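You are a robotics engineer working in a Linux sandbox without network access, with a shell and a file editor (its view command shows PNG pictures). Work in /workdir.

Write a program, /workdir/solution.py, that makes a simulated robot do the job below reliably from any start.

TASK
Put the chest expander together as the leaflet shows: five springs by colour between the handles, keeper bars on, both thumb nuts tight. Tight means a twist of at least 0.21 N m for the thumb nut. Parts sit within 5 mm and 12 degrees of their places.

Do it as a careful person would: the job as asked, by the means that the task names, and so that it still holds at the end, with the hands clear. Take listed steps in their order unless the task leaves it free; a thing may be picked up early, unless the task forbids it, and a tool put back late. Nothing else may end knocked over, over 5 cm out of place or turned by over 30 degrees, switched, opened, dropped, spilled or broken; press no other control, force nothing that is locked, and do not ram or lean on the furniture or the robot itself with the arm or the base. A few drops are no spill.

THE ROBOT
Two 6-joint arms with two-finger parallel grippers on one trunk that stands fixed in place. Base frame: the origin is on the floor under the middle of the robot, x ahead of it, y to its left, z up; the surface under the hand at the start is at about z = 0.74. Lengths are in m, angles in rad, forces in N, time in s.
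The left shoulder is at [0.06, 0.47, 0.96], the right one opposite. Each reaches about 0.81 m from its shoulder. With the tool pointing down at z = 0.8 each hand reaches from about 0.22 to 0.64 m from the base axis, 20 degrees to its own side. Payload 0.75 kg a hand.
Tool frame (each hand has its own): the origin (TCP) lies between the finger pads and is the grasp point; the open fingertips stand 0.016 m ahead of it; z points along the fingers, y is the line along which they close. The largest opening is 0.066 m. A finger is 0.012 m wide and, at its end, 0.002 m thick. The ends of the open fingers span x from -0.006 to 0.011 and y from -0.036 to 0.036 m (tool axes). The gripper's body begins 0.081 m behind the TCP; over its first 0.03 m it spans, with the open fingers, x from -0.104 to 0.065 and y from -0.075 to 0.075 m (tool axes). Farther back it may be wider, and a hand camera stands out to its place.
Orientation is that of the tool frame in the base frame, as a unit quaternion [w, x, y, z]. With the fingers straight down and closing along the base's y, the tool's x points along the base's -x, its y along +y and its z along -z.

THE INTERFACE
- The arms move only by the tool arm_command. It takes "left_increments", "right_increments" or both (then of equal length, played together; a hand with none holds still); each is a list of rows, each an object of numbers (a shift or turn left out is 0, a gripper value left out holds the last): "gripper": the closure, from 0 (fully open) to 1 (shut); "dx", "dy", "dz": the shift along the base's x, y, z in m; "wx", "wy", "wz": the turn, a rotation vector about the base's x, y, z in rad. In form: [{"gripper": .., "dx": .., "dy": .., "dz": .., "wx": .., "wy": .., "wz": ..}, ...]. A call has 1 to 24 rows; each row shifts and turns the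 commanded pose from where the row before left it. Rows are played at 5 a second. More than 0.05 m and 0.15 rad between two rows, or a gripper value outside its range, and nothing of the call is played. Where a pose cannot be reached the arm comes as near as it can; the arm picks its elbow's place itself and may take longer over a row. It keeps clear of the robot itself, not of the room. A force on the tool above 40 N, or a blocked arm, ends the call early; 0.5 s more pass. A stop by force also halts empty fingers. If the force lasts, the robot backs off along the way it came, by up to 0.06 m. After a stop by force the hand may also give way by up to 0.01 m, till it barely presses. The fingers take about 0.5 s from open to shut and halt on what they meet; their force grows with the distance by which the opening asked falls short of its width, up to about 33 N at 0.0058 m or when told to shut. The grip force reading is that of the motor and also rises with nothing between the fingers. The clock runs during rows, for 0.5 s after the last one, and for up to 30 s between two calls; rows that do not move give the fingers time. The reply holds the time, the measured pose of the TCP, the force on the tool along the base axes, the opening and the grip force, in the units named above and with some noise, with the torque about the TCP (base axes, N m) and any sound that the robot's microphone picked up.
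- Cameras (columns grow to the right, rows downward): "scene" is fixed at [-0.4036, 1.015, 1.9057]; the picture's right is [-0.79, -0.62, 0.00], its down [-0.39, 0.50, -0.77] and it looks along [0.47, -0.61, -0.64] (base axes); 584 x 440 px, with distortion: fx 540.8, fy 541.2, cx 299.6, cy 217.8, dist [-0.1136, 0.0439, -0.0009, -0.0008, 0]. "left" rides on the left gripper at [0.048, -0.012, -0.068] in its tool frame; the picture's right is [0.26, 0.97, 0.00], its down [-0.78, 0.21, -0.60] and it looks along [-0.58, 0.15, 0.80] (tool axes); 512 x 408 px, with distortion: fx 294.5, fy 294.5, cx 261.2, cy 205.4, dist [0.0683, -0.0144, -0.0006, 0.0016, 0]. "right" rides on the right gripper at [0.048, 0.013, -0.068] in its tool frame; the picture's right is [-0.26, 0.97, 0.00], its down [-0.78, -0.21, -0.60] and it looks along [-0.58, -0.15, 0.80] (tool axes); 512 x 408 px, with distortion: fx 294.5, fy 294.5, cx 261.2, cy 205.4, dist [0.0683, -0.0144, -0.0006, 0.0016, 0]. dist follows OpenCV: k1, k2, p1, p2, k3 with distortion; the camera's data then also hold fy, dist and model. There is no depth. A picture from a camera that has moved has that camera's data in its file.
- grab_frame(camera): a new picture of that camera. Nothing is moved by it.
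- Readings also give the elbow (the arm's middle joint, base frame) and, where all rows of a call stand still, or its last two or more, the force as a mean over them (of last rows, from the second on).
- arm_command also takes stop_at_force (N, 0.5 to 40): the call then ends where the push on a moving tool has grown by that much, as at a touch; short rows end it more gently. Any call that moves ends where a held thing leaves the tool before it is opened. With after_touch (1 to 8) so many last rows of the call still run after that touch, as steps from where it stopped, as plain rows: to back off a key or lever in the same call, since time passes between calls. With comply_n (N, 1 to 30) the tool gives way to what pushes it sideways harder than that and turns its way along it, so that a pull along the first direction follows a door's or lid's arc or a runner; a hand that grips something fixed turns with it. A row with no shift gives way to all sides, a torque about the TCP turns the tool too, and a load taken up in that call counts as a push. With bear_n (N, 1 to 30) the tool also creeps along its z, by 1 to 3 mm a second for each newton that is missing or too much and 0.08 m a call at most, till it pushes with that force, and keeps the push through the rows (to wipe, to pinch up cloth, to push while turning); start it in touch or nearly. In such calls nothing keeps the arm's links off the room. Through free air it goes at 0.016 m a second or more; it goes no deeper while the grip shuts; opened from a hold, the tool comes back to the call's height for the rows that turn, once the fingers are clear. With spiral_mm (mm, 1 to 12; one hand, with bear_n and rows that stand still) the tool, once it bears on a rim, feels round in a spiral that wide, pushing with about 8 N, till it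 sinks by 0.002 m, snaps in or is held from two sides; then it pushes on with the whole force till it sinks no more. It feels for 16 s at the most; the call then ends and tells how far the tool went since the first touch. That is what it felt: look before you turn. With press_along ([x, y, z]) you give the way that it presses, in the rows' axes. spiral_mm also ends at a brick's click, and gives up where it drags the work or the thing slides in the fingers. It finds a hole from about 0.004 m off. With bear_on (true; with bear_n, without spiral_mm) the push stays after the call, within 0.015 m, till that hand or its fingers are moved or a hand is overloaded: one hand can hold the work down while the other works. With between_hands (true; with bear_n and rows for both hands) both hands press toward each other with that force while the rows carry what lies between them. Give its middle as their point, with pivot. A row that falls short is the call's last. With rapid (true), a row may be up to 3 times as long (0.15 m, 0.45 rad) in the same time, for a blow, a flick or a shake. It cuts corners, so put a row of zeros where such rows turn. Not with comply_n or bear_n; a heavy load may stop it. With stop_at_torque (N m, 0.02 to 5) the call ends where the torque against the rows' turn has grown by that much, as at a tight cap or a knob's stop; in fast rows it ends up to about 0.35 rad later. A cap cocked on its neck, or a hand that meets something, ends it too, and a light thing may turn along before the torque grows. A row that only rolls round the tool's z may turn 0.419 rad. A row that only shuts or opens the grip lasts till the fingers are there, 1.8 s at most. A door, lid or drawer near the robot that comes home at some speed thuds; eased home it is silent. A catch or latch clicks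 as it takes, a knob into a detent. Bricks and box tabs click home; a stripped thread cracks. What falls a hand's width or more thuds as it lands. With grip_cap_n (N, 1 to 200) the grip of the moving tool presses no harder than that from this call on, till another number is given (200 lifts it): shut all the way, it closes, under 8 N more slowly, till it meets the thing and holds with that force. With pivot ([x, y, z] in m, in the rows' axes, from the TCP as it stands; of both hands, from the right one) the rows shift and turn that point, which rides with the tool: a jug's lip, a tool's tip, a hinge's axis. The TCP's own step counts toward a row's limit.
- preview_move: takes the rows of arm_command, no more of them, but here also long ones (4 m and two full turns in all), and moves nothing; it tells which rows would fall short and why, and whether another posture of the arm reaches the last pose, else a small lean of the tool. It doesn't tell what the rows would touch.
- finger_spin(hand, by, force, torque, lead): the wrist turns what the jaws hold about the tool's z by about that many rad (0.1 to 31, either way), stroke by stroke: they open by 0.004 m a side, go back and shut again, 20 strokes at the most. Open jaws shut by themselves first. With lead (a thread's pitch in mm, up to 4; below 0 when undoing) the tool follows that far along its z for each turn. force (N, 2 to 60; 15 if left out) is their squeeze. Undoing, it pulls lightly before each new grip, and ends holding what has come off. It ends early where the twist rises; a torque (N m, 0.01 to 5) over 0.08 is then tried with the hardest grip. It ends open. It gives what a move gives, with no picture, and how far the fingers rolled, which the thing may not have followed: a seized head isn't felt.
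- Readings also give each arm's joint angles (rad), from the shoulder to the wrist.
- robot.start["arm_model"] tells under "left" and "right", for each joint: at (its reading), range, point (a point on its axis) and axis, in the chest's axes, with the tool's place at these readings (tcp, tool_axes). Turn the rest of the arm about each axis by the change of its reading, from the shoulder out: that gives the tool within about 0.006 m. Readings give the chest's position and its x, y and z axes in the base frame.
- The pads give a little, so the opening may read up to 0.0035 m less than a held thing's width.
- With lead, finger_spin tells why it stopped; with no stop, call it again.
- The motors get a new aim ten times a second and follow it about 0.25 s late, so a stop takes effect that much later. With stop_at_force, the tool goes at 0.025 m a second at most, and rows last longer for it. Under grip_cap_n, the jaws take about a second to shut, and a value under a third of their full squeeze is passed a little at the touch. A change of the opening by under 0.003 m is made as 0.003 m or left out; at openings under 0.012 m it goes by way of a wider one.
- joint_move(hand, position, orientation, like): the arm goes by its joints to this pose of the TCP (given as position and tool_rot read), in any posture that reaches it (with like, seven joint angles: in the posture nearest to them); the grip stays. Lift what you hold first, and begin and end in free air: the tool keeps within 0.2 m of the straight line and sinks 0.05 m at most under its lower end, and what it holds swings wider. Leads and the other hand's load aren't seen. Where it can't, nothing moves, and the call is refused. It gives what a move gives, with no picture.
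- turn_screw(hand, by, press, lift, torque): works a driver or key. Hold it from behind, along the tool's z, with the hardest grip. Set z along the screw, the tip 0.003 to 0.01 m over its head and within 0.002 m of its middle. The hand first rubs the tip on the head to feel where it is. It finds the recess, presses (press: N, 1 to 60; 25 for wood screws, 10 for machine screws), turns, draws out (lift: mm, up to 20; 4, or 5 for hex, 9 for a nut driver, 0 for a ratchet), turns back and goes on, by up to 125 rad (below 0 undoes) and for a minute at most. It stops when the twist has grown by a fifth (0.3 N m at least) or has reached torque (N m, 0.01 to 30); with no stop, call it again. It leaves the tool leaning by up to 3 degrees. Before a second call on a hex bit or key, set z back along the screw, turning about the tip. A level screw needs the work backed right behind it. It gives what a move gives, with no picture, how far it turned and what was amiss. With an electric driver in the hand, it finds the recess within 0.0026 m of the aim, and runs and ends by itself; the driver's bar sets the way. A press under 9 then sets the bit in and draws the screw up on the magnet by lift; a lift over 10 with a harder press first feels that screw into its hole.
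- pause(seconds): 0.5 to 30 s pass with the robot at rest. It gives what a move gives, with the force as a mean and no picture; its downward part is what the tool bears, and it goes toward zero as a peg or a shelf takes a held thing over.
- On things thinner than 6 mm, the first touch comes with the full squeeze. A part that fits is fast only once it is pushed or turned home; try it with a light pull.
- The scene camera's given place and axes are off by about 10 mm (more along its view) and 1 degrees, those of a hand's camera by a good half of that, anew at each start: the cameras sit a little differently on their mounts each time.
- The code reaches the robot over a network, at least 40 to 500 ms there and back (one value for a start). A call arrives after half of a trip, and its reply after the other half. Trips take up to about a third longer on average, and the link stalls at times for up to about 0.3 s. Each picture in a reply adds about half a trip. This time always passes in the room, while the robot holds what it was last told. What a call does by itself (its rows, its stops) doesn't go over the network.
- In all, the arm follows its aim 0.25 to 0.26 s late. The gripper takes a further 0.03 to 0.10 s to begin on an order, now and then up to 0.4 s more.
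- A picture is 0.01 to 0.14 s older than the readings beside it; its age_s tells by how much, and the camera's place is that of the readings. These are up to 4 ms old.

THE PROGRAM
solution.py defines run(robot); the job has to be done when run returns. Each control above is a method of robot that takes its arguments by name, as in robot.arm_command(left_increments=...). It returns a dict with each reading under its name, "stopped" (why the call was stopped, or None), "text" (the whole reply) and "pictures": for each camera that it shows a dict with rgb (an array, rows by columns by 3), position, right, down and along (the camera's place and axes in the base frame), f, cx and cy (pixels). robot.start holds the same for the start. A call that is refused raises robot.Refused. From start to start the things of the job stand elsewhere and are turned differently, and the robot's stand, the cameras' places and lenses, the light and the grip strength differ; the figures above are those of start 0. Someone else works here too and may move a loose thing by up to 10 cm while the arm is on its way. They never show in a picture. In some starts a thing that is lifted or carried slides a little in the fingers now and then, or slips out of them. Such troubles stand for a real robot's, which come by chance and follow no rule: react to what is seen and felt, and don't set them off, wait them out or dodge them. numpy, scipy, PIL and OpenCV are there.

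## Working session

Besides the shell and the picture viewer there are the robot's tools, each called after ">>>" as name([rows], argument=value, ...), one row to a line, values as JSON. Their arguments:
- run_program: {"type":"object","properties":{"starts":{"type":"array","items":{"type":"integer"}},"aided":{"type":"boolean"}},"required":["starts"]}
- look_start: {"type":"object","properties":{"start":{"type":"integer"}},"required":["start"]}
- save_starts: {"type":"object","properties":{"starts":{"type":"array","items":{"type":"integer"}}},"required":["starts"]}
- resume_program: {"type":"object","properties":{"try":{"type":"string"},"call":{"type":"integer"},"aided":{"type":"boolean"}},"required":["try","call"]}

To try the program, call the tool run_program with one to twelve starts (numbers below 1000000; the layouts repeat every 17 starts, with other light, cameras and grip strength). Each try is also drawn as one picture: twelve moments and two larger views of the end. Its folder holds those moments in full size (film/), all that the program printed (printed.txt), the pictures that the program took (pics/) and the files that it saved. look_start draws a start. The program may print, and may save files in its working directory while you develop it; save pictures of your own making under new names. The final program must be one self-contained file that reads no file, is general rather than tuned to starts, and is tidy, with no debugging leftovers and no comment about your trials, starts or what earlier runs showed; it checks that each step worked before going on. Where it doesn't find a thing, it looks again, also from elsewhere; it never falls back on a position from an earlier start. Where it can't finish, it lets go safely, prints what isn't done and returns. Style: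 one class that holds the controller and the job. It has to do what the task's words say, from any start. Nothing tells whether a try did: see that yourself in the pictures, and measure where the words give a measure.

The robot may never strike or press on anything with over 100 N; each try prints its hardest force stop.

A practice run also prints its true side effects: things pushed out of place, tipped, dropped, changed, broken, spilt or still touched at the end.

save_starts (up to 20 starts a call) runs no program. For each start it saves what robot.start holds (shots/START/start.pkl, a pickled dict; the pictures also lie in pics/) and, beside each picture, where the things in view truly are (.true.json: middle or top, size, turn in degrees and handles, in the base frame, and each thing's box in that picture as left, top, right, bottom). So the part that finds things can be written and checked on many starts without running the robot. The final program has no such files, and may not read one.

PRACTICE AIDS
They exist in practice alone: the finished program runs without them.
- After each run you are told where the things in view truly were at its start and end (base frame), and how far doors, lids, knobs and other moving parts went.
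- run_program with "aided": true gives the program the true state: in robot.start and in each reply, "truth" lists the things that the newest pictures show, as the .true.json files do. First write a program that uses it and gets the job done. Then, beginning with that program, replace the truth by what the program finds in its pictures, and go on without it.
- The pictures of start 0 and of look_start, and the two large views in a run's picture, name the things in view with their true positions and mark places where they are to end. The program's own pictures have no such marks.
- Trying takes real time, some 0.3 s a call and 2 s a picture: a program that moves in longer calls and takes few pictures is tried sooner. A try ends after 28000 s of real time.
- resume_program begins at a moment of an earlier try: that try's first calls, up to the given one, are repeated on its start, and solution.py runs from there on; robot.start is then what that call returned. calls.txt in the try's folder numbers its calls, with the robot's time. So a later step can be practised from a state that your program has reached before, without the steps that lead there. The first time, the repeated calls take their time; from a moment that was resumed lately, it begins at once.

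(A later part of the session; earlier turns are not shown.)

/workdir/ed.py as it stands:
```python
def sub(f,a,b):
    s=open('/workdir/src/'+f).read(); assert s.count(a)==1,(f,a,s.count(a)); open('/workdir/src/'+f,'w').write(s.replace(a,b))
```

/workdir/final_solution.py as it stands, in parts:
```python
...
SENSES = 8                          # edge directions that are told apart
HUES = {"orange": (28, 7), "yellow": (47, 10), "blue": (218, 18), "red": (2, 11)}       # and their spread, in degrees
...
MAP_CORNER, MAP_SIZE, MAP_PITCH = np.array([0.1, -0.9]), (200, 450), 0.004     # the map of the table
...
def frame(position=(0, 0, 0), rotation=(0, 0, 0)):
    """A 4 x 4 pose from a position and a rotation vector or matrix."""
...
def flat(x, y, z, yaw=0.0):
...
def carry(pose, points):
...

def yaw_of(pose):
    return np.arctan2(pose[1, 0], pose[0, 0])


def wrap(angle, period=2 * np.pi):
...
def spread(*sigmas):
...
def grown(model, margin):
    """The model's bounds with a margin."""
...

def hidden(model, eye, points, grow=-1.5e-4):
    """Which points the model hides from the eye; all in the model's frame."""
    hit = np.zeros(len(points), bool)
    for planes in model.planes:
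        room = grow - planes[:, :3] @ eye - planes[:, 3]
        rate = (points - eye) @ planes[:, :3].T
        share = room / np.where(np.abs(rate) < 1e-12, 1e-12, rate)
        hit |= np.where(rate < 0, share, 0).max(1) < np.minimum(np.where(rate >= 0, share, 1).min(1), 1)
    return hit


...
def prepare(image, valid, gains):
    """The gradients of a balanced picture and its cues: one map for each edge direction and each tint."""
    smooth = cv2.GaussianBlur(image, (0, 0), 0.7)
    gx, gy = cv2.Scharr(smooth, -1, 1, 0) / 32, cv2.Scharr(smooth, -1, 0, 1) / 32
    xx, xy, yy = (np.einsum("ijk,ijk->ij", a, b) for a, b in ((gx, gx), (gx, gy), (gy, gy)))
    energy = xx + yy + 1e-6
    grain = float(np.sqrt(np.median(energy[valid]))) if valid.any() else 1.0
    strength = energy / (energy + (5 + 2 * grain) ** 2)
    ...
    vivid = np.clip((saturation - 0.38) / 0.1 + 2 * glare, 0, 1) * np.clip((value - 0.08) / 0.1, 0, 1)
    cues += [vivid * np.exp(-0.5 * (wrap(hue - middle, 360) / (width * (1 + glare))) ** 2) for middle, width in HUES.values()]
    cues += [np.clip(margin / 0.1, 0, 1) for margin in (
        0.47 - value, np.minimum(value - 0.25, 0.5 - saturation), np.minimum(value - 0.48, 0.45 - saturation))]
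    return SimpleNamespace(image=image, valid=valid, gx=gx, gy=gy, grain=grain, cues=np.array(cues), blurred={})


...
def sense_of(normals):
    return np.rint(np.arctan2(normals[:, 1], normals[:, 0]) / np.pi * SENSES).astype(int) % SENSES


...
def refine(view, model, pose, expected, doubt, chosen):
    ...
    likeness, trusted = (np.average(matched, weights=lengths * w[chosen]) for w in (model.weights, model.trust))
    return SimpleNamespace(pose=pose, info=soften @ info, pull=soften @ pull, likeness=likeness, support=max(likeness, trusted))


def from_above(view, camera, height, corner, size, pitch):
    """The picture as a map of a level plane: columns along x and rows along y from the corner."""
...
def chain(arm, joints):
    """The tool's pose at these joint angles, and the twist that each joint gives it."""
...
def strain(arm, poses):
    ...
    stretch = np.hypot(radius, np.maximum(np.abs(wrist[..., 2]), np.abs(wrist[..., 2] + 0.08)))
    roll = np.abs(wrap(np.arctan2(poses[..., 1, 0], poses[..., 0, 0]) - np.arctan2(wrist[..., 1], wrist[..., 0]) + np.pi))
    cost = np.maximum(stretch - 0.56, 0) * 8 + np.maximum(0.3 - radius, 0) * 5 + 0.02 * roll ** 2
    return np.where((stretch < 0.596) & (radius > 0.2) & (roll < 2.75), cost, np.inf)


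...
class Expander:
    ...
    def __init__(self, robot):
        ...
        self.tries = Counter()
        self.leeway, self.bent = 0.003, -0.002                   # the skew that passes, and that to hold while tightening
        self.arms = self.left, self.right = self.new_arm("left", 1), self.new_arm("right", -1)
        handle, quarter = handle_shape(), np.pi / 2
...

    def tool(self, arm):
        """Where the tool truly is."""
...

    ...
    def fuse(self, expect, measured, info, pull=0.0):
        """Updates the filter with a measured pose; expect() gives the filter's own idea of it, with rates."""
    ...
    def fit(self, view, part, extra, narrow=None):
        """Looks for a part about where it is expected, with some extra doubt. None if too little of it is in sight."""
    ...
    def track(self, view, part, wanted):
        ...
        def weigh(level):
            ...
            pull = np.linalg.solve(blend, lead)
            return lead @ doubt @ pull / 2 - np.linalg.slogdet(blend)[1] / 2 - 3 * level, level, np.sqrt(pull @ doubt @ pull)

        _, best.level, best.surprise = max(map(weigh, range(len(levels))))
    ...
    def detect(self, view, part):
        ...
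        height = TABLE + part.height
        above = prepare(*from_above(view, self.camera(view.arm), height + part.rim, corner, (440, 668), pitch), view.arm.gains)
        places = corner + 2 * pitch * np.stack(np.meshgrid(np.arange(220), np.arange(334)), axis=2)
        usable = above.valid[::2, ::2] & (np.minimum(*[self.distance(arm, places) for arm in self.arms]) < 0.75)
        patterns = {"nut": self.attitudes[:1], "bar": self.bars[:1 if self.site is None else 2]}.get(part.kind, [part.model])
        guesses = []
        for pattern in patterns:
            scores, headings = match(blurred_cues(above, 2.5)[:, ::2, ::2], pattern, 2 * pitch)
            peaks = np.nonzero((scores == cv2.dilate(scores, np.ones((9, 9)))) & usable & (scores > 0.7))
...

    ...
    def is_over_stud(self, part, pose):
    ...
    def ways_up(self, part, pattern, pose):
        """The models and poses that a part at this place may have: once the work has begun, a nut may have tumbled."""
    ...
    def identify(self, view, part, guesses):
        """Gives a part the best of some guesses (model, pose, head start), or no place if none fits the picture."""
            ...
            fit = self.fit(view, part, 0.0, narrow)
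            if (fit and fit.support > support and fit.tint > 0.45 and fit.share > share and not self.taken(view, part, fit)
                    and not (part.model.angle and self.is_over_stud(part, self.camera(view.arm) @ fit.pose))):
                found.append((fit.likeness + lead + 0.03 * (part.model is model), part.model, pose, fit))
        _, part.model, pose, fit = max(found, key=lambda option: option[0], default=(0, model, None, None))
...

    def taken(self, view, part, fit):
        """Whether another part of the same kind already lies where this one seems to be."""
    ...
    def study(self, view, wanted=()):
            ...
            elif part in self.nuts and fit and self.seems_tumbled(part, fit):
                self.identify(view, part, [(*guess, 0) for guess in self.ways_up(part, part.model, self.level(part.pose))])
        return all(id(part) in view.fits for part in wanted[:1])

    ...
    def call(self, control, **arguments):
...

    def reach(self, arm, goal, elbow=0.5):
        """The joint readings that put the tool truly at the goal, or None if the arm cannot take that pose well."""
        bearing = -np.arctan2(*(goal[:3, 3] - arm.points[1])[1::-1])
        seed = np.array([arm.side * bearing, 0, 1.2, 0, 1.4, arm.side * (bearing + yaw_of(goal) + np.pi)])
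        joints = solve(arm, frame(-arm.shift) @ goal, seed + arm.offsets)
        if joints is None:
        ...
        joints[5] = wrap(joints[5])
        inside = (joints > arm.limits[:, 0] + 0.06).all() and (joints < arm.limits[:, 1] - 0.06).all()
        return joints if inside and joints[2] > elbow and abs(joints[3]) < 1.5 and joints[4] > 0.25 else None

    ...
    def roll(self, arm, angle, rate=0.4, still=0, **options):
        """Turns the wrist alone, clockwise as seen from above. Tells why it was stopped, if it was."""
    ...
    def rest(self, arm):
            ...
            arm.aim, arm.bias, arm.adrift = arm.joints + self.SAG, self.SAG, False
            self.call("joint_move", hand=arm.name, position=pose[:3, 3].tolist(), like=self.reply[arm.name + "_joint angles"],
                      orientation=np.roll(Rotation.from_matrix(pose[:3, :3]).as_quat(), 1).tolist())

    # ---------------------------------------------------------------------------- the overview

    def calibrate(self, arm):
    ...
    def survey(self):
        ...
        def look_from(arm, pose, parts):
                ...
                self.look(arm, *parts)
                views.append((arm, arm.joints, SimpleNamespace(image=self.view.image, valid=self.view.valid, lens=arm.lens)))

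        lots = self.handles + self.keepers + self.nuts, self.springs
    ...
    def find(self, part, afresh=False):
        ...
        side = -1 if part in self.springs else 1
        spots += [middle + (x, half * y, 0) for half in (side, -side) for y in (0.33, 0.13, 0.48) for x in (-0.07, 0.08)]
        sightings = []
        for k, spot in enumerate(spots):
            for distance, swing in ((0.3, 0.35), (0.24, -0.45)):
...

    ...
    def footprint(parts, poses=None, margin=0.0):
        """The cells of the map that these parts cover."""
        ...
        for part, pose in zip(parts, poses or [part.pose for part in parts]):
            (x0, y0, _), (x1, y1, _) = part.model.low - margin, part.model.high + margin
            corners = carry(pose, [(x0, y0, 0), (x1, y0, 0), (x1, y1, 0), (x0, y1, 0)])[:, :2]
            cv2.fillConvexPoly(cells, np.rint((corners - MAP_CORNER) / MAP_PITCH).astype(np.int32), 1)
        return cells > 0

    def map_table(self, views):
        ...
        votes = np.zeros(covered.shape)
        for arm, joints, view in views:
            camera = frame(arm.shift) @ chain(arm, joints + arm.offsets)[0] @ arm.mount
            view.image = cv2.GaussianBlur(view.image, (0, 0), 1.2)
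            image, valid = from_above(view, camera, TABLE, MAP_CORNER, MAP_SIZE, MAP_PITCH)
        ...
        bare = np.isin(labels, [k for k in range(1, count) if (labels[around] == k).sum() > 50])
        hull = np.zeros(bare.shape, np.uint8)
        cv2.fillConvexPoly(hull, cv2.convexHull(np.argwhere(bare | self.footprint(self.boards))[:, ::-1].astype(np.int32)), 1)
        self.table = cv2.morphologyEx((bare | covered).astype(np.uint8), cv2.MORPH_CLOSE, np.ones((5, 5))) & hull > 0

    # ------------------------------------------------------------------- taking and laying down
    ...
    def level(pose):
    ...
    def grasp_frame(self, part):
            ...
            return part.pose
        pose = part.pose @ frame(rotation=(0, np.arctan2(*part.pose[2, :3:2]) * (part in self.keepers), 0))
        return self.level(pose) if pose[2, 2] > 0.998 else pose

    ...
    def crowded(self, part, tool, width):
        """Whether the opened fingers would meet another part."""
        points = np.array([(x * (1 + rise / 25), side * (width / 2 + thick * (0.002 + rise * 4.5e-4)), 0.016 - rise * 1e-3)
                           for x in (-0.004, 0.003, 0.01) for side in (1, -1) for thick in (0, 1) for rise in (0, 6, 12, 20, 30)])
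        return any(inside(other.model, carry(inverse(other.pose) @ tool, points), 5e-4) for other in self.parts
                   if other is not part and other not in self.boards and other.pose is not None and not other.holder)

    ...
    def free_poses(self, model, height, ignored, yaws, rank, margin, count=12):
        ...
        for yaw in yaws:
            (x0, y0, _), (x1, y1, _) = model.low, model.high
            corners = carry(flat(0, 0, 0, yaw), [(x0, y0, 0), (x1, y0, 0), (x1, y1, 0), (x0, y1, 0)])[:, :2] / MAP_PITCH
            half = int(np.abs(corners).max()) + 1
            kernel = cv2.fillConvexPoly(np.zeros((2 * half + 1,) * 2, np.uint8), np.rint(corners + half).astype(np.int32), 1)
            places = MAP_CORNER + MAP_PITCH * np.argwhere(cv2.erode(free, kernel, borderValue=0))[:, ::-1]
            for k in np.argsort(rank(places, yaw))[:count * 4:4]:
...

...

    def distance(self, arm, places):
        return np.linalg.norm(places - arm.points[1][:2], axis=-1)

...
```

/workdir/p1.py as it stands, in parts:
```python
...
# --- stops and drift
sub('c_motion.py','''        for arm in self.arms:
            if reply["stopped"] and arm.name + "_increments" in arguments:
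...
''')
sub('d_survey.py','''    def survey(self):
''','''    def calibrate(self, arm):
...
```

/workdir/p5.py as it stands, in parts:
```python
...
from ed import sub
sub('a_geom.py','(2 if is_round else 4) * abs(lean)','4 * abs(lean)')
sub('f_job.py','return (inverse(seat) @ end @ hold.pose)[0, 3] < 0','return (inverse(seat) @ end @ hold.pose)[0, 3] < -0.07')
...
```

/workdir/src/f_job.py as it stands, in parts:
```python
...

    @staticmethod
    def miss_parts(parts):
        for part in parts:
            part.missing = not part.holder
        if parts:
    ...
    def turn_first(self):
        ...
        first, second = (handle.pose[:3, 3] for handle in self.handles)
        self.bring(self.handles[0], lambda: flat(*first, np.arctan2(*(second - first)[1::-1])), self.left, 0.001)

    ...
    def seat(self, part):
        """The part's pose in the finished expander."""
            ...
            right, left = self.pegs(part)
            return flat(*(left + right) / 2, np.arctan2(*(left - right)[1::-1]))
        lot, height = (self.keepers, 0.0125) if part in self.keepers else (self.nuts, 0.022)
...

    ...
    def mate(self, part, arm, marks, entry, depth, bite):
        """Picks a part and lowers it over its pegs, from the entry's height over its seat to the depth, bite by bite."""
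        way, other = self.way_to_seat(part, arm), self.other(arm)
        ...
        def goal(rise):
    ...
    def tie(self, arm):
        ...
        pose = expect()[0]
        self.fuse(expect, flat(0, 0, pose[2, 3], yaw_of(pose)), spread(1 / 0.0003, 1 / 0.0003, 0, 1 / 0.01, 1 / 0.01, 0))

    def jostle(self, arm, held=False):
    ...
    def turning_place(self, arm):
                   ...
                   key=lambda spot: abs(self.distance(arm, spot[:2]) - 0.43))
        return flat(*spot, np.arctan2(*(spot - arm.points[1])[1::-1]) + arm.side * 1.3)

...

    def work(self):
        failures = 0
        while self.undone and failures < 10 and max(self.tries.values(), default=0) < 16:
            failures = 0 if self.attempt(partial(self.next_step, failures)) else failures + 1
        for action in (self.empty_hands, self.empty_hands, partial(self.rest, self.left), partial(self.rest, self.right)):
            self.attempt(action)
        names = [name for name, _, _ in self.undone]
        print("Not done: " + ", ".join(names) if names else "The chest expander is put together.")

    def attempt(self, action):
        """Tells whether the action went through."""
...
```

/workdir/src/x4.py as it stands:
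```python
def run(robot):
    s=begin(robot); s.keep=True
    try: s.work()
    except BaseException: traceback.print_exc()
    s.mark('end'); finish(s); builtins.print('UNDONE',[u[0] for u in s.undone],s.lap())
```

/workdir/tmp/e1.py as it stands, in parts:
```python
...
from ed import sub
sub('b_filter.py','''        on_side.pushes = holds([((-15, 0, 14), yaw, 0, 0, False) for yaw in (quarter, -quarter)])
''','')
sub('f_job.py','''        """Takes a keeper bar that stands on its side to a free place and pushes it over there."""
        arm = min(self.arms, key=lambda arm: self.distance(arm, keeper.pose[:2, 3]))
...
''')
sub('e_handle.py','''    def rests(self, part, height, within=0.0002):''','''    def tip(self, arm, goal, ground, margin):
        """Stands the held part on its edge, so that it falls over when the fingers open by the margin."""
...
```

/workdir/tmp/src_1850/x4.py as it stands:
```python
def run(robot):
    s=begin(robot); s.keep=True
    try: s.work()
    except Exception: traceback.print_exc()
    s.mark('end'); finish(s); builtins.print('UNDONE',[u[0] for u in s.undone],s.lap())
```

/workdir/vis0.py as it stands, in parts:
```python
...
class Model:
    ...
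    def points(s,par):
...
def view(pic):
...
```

```bash
cd /workdir; cp -r src tmp/src_2130; cat > tmp/e2.py <<'EOF'
import sys; sys.path.insert(0,'/workdir')
from ed import sub
sub('a_geom.py','''    cues += [vivid * np.exp(-0.5 * (wrap(hue - middle, 360) / (width * (1 + glare))) ** 2) for middle, width in HUES.values()]
''','''    cues += [vivid * np.exp(-0.5 * (wrap(hue - middle, 360) / (width * (1 + glare))) ** 2)
             for middle, width in HUES.values()]
''')
sub('a_geom.py','''pull=soften @ pull, likeness=likeness, support=max(likeness, trusted))''','''pull=soften @ pull,
                           likeness=likeness, support=max(likeness, trusted))''')
sub('a_geom.py','''    roll = np.abs(wrap(np.arctan2(poses[..., 1, 0], poses[..., 0, 0]) - np.arctan2(wrist[..., 1], wrist[..., 0]) + np.pi))
''','''    roll = np.abs(wrap(yaw_of(poses) - bearing(wrist) + np.pi))
''')
sub('a_geom.py','''def yaw_of(pose):
    return np.arctan2(pose[1, 0], pose[0, 0])
''','''def bearing(vector):
    return np.arctan2(vector[..., 1], vector[..., 0])


def yaw_of(pose):
    return bearing(pose[..., :3, 0])
''')
sub('a_geom.py','''    return np.rint(np.arctan2(normals[:, 1], normals[:, 0]) / np.pi * SENSES)''','''    return np.rint(bearing(normals) / np.pi * SENSES)''')
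sub('c_motion.py','''        bearing = -np.arctan2(*(goal[:3, 3] - arm.points[1])[1::-1])
        seed = np.array([arm.side * bearing, 0, 1.2, 0, 1.4, arm.side * (bearing + yaw_of(goal) + np.pi)])
''','''        swing = -bearing(goal[:3, 3] - arm.points[1])
        seed = np.array([arm.side * swing, 0, 1.2, 0, 1.4, arm.side * (swing + yaw_of(goal) + np.pi)])
''')
sub('c_motion.py','''        inside = (joints > arm.limits[:, 0] + 0.06).all() and (joints < arm.limits[:, 1] - 0.06).all()
        return joints if inside and''','''        in_range = (joints > arm.limits[:, 0] + 0.06).all() and (joints < arm.limits[:, 1] - 0.06).all()
        return joints if in_range and''')
sub('f_job.py','np.arctan2(*(second - first)[1::-1])','bearing(second - first)')
sub('f_job.py','np.arctan2(*(left - right)[1::-1])','bearing(left - right)')
sub('f_job.py','np.arctan2(*(spot - arm.points[1])[1::-1])','bearing(spot - arm.points[1])')
sub('e_handle.py','''        pose = part.pose @ frame(rotation=(0, np.arctan2(*part.pose[2, :3:2]) * (part in self.keepers), 0))
''','''        roll = np.arctan2(part.pose[2, 0], part.pose[2, 2]) if part in self.keepers else 0
        pose = part.pose @ frame(rotation=(0, roll, 0))
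''')
sub('b_filter.py','''        self.leeway, self.bent = 0.003, -0.002                   # the skew that passes, and that to hold while tightening
''','''        self.leeway, self.bent = 0.003, -0.002      # the skew that passes, and the one to hold while tightening
''')
sub('b_filter.py','''            return lead @ doubt @ pull / 2 - np.linalg.slogdet(blend)[1] / 2 - 3 * level, level, np.sqrt(pull @ doubt @ pull)
''','''            evidence = (lead @ doubt @ pull - np.linalg.slogdet(blend)[1]) / 2 - 3 * level
            return evidence, level, np.sqrt(pull @ doubt @ pull)
''')
sub('b_filter.py','''        above = prepare(*from_above(view, self.camera(view.arm), height + part.rim, corner, (440, 668), pitch), view.arm.gains)
''','''        image, valid = from_above(view, self.camera(view.arm), height + part.rim, corner, (440, 668), pitch)
        above = prepare(image, valid, view.arm.gains)
''')
sub('b_filter.py','''        patterns = {"nut": self.attitudes[:1], "bar": self.bars[:1 if self.site is None else 2]}.get(part.kind, [part.model])
        guesses = []
        for pattern in patterns:
''','''        patterns = {"nut": self.attitudes[:1], "bar": self.bars[:1 if self.site is None else 2]}
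        guesses = []
        for pattern in patterns.get(part.kind, [part.model]):
''')
sub('b_filter.py','''            if (fit and fit.support > support and fit.tint > 0.45 and fit.share > share and not self.taken(view, part, fit)
                    and not (part.model.angle and self.is_over_stud(part, self.camera(view.arm) @ fit.pose))):
''','''            if not (fit and fit.support > support and fit.tint > 0.45 and fit.share > share):
                continue
            over_stud = self.is_over_stud(part, self.camera(view.arm) @ fit.pose)
            if not self.taken(view, part, fit) and not (over_stud and part.model.angle):
''')
sub('b_filter.py','''                self.identify(view, part, [(*guess, 0) for guess in self.ways_up(part, part.model, self.level(part.pose))])
''','''                guesses = self.ways_up(part, part.model, self.level(part.pose))
                self.identify(view, part, [(*guess, 0) for guess in guesses])
''')
sub('c_motion.py','''            self.call("joint_move", hand=arm.name, position=pose[:3, 3].tolist(), like=self.reply[arm.name + "_joint angles"],
                      orientation=np.roll(Rotation.from_matrix(pose[:3, :3]).as_quat(), 1).tolist())
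''','''            self.call("joint_move", hand=arm.name, position=pose[:3, 3].tolist(),
                      orientation=np.roll(Rotation.from_matrix(pose[:3, :3]).as_quat(), 1).tolist(),
                      like=self.reply[arm.name + "_joint angles"])
''')
sub('d_survey.py','''                views.append((arm, arm.joints, SimpleNamespace(image=self.view.image, valid=self.view.valid, lens=arm.lens)))
''','''                views.append(SimpleNamespace(arm=arm, joints=arm.joints, lens=arm.lens,
                                             image=self.view.image, valid=self.view.valid))
''')
sub('d_survey.py','''        for arm, joints, view in views:
            camera = frame(arm.shift) @ chain(arm, joints + arm.offsets)[0] @ arm.mount
''','''        for view in views:
            camera = frame(view.arm.shift) @ chain(view.arm, view.joints + view.arm.offsets)[0] @ view.arm.mount
''')
sub('d_survey.py','''        spots += [middle + (x, half * y, 0) for half in (side, -side) for y in (0.33, 0.13, 0.48) for x in (-0.07, 0.08)]
''','''        spots += [middle + (x, half * y, 0)
                  for half in (side, -side) for y in (0.33, 0.13, 0.48) for x in (-0.07, 0.08)]
''')
sub('d_survey.py','''        hull = np.zeros(bare.shape, np.uint8)
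        cv2.fillConvexPoly(hull, cv2.convexHull(np.argwhere(bare | self.footprint(self.boards))[:, ::-1].astype(np.int32)), 1)
        self.table = cv2.morphologyEx((bare | covered).astype(np.uint8), cv2.MORPH_CLOSE, np.ones((5, 5))) & hull > 0
''','''        known = np.argwhere(bare | self.footprint(self.boards))[:, ::-1].astype(np.int32)
        hull = cv2.fillConvexPoly(np.zeros(bare.shape, np.uint8), cv2.convexHull(known), 1)
        self.table = (cv2.morphologyEx((bare | covered).astype(np.uint8), cv2.MORPH_CLOSE, np.ones((5, 5))) & hull) > 0
''')
sub('e_handle.py','''        points = np.array([(x * (1 + rise / 25), side * (width / 2 + thick * (0.002 + rise * 4.5e-4)), 0.016 - rise * 1e-3)
                           for x in (-0.004, 0.003, 0.01) for side in (1, -1) for thick in (0, 1) for rise in (0, 6, 12, 20, 30)])
''','''        points = 1e-3 * np.array([(x * (1 + rise / 25), side * (width * 500 + outer * (2 + rise * 0.45)), 16 - rise)
                                  for x in (-4, 3, 10) for side in (1, -1) for outer in (0, 1)
                                  for rise in (0, 6, 12, 20, 30)])
''')
sub('e_handle.py','''            (x0, y0, _), (x1, y1, _) = model.low, model.high
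            corners = carry(flat(0, 0, 0, yaw), [(x0, y0, 0), (x1, y0, 0), (x1, y1, 0), (x0, y1, 0)])[:, :2] / MAP_PITCH
            half = int(np.abs(corners).max()) + 1
            kernel = cv2.fillConvexPoly(np.zeros((2 * half + 1,) * 2, np.uint8), np.rint(corners + half).astype(np.int32), 1)
''','''            corners = ground_plan(model, flat(0, 0, 0, yaw)) / MAP_PITCH
            half = int(np.abs(corners).max()) + 1
            kernel = np.zeros((2 * half + 1, 2 * half + 1), np.uint8)
            cv2.fillConvexPoly(kernel, np.rint(corners + half).astype(np.int32), 1)
''')
sub('d_survey.py','''            (x0, y0, _), (x1, y1, _) = part.model.low - margin, part.model.high + margin
            corners = carry(pose, [(x0, y0, 0), (x1, y0, 0), (x1, y1, 0), (x0, y1, 0)])[:, :2]
''','''            corners = ground_plan(grown(part.model, margin), pose)
''')
sub('a_geom.py','''def hidden(model, eye''','''def ground_plan(model, pose):
    """The four corners of the model's bounds on the table."""
    (x0, y0, _), (x1, y1, _) = model.low, model.high
    return carry(pose, [(x0, y0, 0), (x1, y0, 0), (x1, y1, 0), (x0, y1, 0)])[:, :2]


def hidden(model, eye''')
sub('f_job.py','''"""Picks a part and lowers it over its pegs, from the entry's height over its seat to the depth, bite by bite."""''',
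'''"""Picks a part and lowers it over its pegs, bite by bite, until its marks have come from the entry to the
        depth. Both are heights over its seat."""''')
sub('f_job.py','''        self.fuse(expect, flat(0, 0, pose[2, 3], yaw_of(pose)), spread(1 / 0.0003, 1 / 0.0003, 0, 1 / 0.01, 1 / 0.01, 0))
''','''        self.fuse(expect, flat(0, 0, pose[2, 3], yaw_of(pose)), spread(1, 1, 0, 0.03, 0.03, 0) / 0.0003 ** 2)
''')
sub('f_job.py','''    def work(self):
        failures = 0
''','''    def work(self):
        """Does step after step as long as that gets on, then takes the empty hands aside and tells the outcome."""
        failures = 0
''')
sub('f_job.py','''        for action in (self.empty_hands, self.empty_hands, partial(self.rest, self.left), partial(self.rest, self.right)):
            self.attempt(action)
''','''        if not self.attempt(self.empty_hands):
            self.attempt(self.empty_hands)
        for arm in self.arms:
            self.attempt(partial(self.rest, arm))
''')
sub('f_job.py','''    def attempt(self, action):''','''    @staticmethod
    def attempt(action):''')
sub('b_filter.py','''    def tool(self, arm):''','''    @staticmethod
    def tool(arm):''')
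sub('c_motion.py','''    def reach(self, arm, goal''','''    @staticmethod
    def reach(arm, goal''')
sub('e_handle.py','''    def distance(self, arm, places):
''','''    @staticmethod
    def distance(arm, places):
        """From the arm's shoulder, as seen from above."""
''')
sub('d_survey.py','''
    # ---------------------------------------------------------------------------- the overview''','''
    # ---------------------------------------------------------------------------- the overview''')
EOF
python3 tmp/e2.py; python3 final.py; grep -n "# ------" final_solution.py; grep -n -B2 "# ------" final_solution.py | head -60
```

```text
undefined set()
unknown attributes set() 2046 lines
30:# ---------------------------------------------------------------------------------- geometry
86:# ------------------------------------------------------------------------------- part models
276:# ---------------------------------------------------------------------------------- pictures
455:# -------------------------------------------------------------------------------- kinematics
563:    # ------------------------------------------------------------------------------ the filter
695:    # ---------------------------------------------------------------------------------- seeing
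924:    # ---------------------------------------------------------------------------------- moving
1107:    # ---------------------------------------------------------------------------- the overview
1216:    # ------------------------------------------------------------------- taking and laying down
1503:    # -------------------------------------------------------------- handles, springs and keepers
1713:    # -------------------------------------------------------------------------------- the nuts
1923:    # --------------------------------------------------------------------------------- the job
28-
29-
30:# ---------------------------------------------------------------------------------- geometry
--
84-
85-
86:# ------------------------------------------------------------------------------- part models
--
274-
275-
276:# ---------------------------------------------------------------------------------- pictures
--
453-
454-
455:# -------------------------------------------------------------------------------- kinematics
--
561-        self.parts = self.boards + self.handles + [self.springs[k] for k in (2, 1, 3, 0, 4)] + self.keepers + self.nuts
562-
563:    # ------------------------------------------------------------------------------ the filter
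--
693-        self.doubt = change @ self.doubt @ change.T
694-
695:    # ---------------------------------------------------------------------------------- seeing
--
922-        return (fit.likeness < 0.75 or nut.model.angle > 0) and not self.is_over_stud(nut, nut.pose)
923-
924:    # ---------------------------------------------------------------------------------- moving
--
1105-                      like=self.reply[arm.name + "_joint angles"])
1106-
1107:    # ---------------------------------------------------------------------------- the overview
--
1214-        self.table = (cv2.morphologyEx((bare | covered).astype(np.uint8), cv2.MORPH_CLOSE, np.ones((5, 5))) & hull) > 0
1215-
1216:    # ------------------------------------------------------------------- taking and laying down
--
1501-        return min(options, key=lambda option: option[0])[1]
1502-
1503:    # -------------------------------------------------------------- handles, springs and keepers
--
1711-            self.parts = [part for part in self.parts if part not in self.springs]
1712-
1713:    # -------------------------------------------------------------------------------- the nuts
--
1921-        self.tip(arm, goal, nut.home[2, 3], 0.004)
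1922-
1923:    # --------------------------------------------------------------------------------- the jobTraceback (most recent call last):
  File "/workdir/tmp/e2.py", line 148, in <module>
    sub('d_survey.py','''
    ~~~^^^^^^^^^^^^^^^^^^
        # ---------------------------------------------------------------------------- the overview''','''
        ^^^^^^^^^^^^^^^^^^^^^^^^^^^^^^^^^^^^^^^^^^^^^^^^^^^^^^^^^^^^^^^^^^^^^^^^^^^^^^^^^^^^^^^^^^^^^^^^^^
        # ---------------------------------------------------------------------------- the overview''')
        ^^^^^^^^^^^^^^^^^^^^^^^^^^^^^^^^^^^^^^^^^^^^^^^^^^^^^^^^^^^^^^^^^^^^^^^^^^^^^^^^^^^^^^^^^^^^^^^
  File "/workdir/ed.py", line 2, in sub
    s=open('/workdir/src/'+f).read(); assert s.count(a)==1,(f,a,s.count(a)); open('/workdir/src/'+f,'w').write(s.replace(a,b))
                                             ^^^^^^^^^^^^^
AssertionError: ('d_survey.py', '\n    # ---------------------------------------------------------------------------- the overview', 0)
```

```bash
cd /workdir; python3 build.py z_dev.py x4.py; (OMP_NUM_THREADS=1 timeout 500 python3 t54.py "range(0,1)" $(cat tmp/A) | tail -5 | cut -c1-200) & OMP_NUM_THREADS=1 python3 t61.py runs/037_start239 | head -6 | cut -c1-150; wait
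```

```text
239 98 LANDED 0 [41 | 0 (array([417.7,  79. , 739.4]), np.float64(0.1)) [(0, np.float64(0.98), np.float64(0.98), np.float32(1.0), 1.27)]
239 101 LANDED 0 [41 | 0 (array([418.1,  78.2, 739.8]), np.float64(0.6)) [(0, np.float64(0.99), np.float64(0.99), np.float32(1.0), 1.23)]
239 135 LANDED 0 [41 | 0 (array([411. ,  77.5, 740. ]), np.float64(0.4)) [(0, np.float64(0.99), np.float64(0.99), np.float32(1.0), 1.27)]
239 138 LANDED 0 [41 | 0 (array([411.7,  77.2, 740.7]), np.float64(0.1)) [(0, np.float64(0.99), np.float64(0.99), np.float32(1.0), 1.26)]
239 189 LANDED 1.570 | 1.5707963267948966 (array([494.8,  84.9, 741.8]), np.float64(0.9)) [(1.6, np.float64(0.9), np.float64(0.9), np.float32(1.0), 1.
239 192 LANDED 1.570 | 1.5707963267948966 (array([495. ,  85.8, 740.5]), np.float64(0.5)) [(1.6, np.float64(0.9), np.float64(0.9), np.float32(1.0), 1.
034_start242 4 seed 0 ok grasps 22 cpu 9 [] 
034_start243 5 seed 0 ok grasps 20 cpu 6 [] 
034_start244 6 seed 0 ok grasps 21 cpu 6 [] 
034_start245 7 seed 0 ok grasps 20 cpu 6 [] 
028_start229 8 seed 0 ok grasps 20 cpu 6 [] 
```

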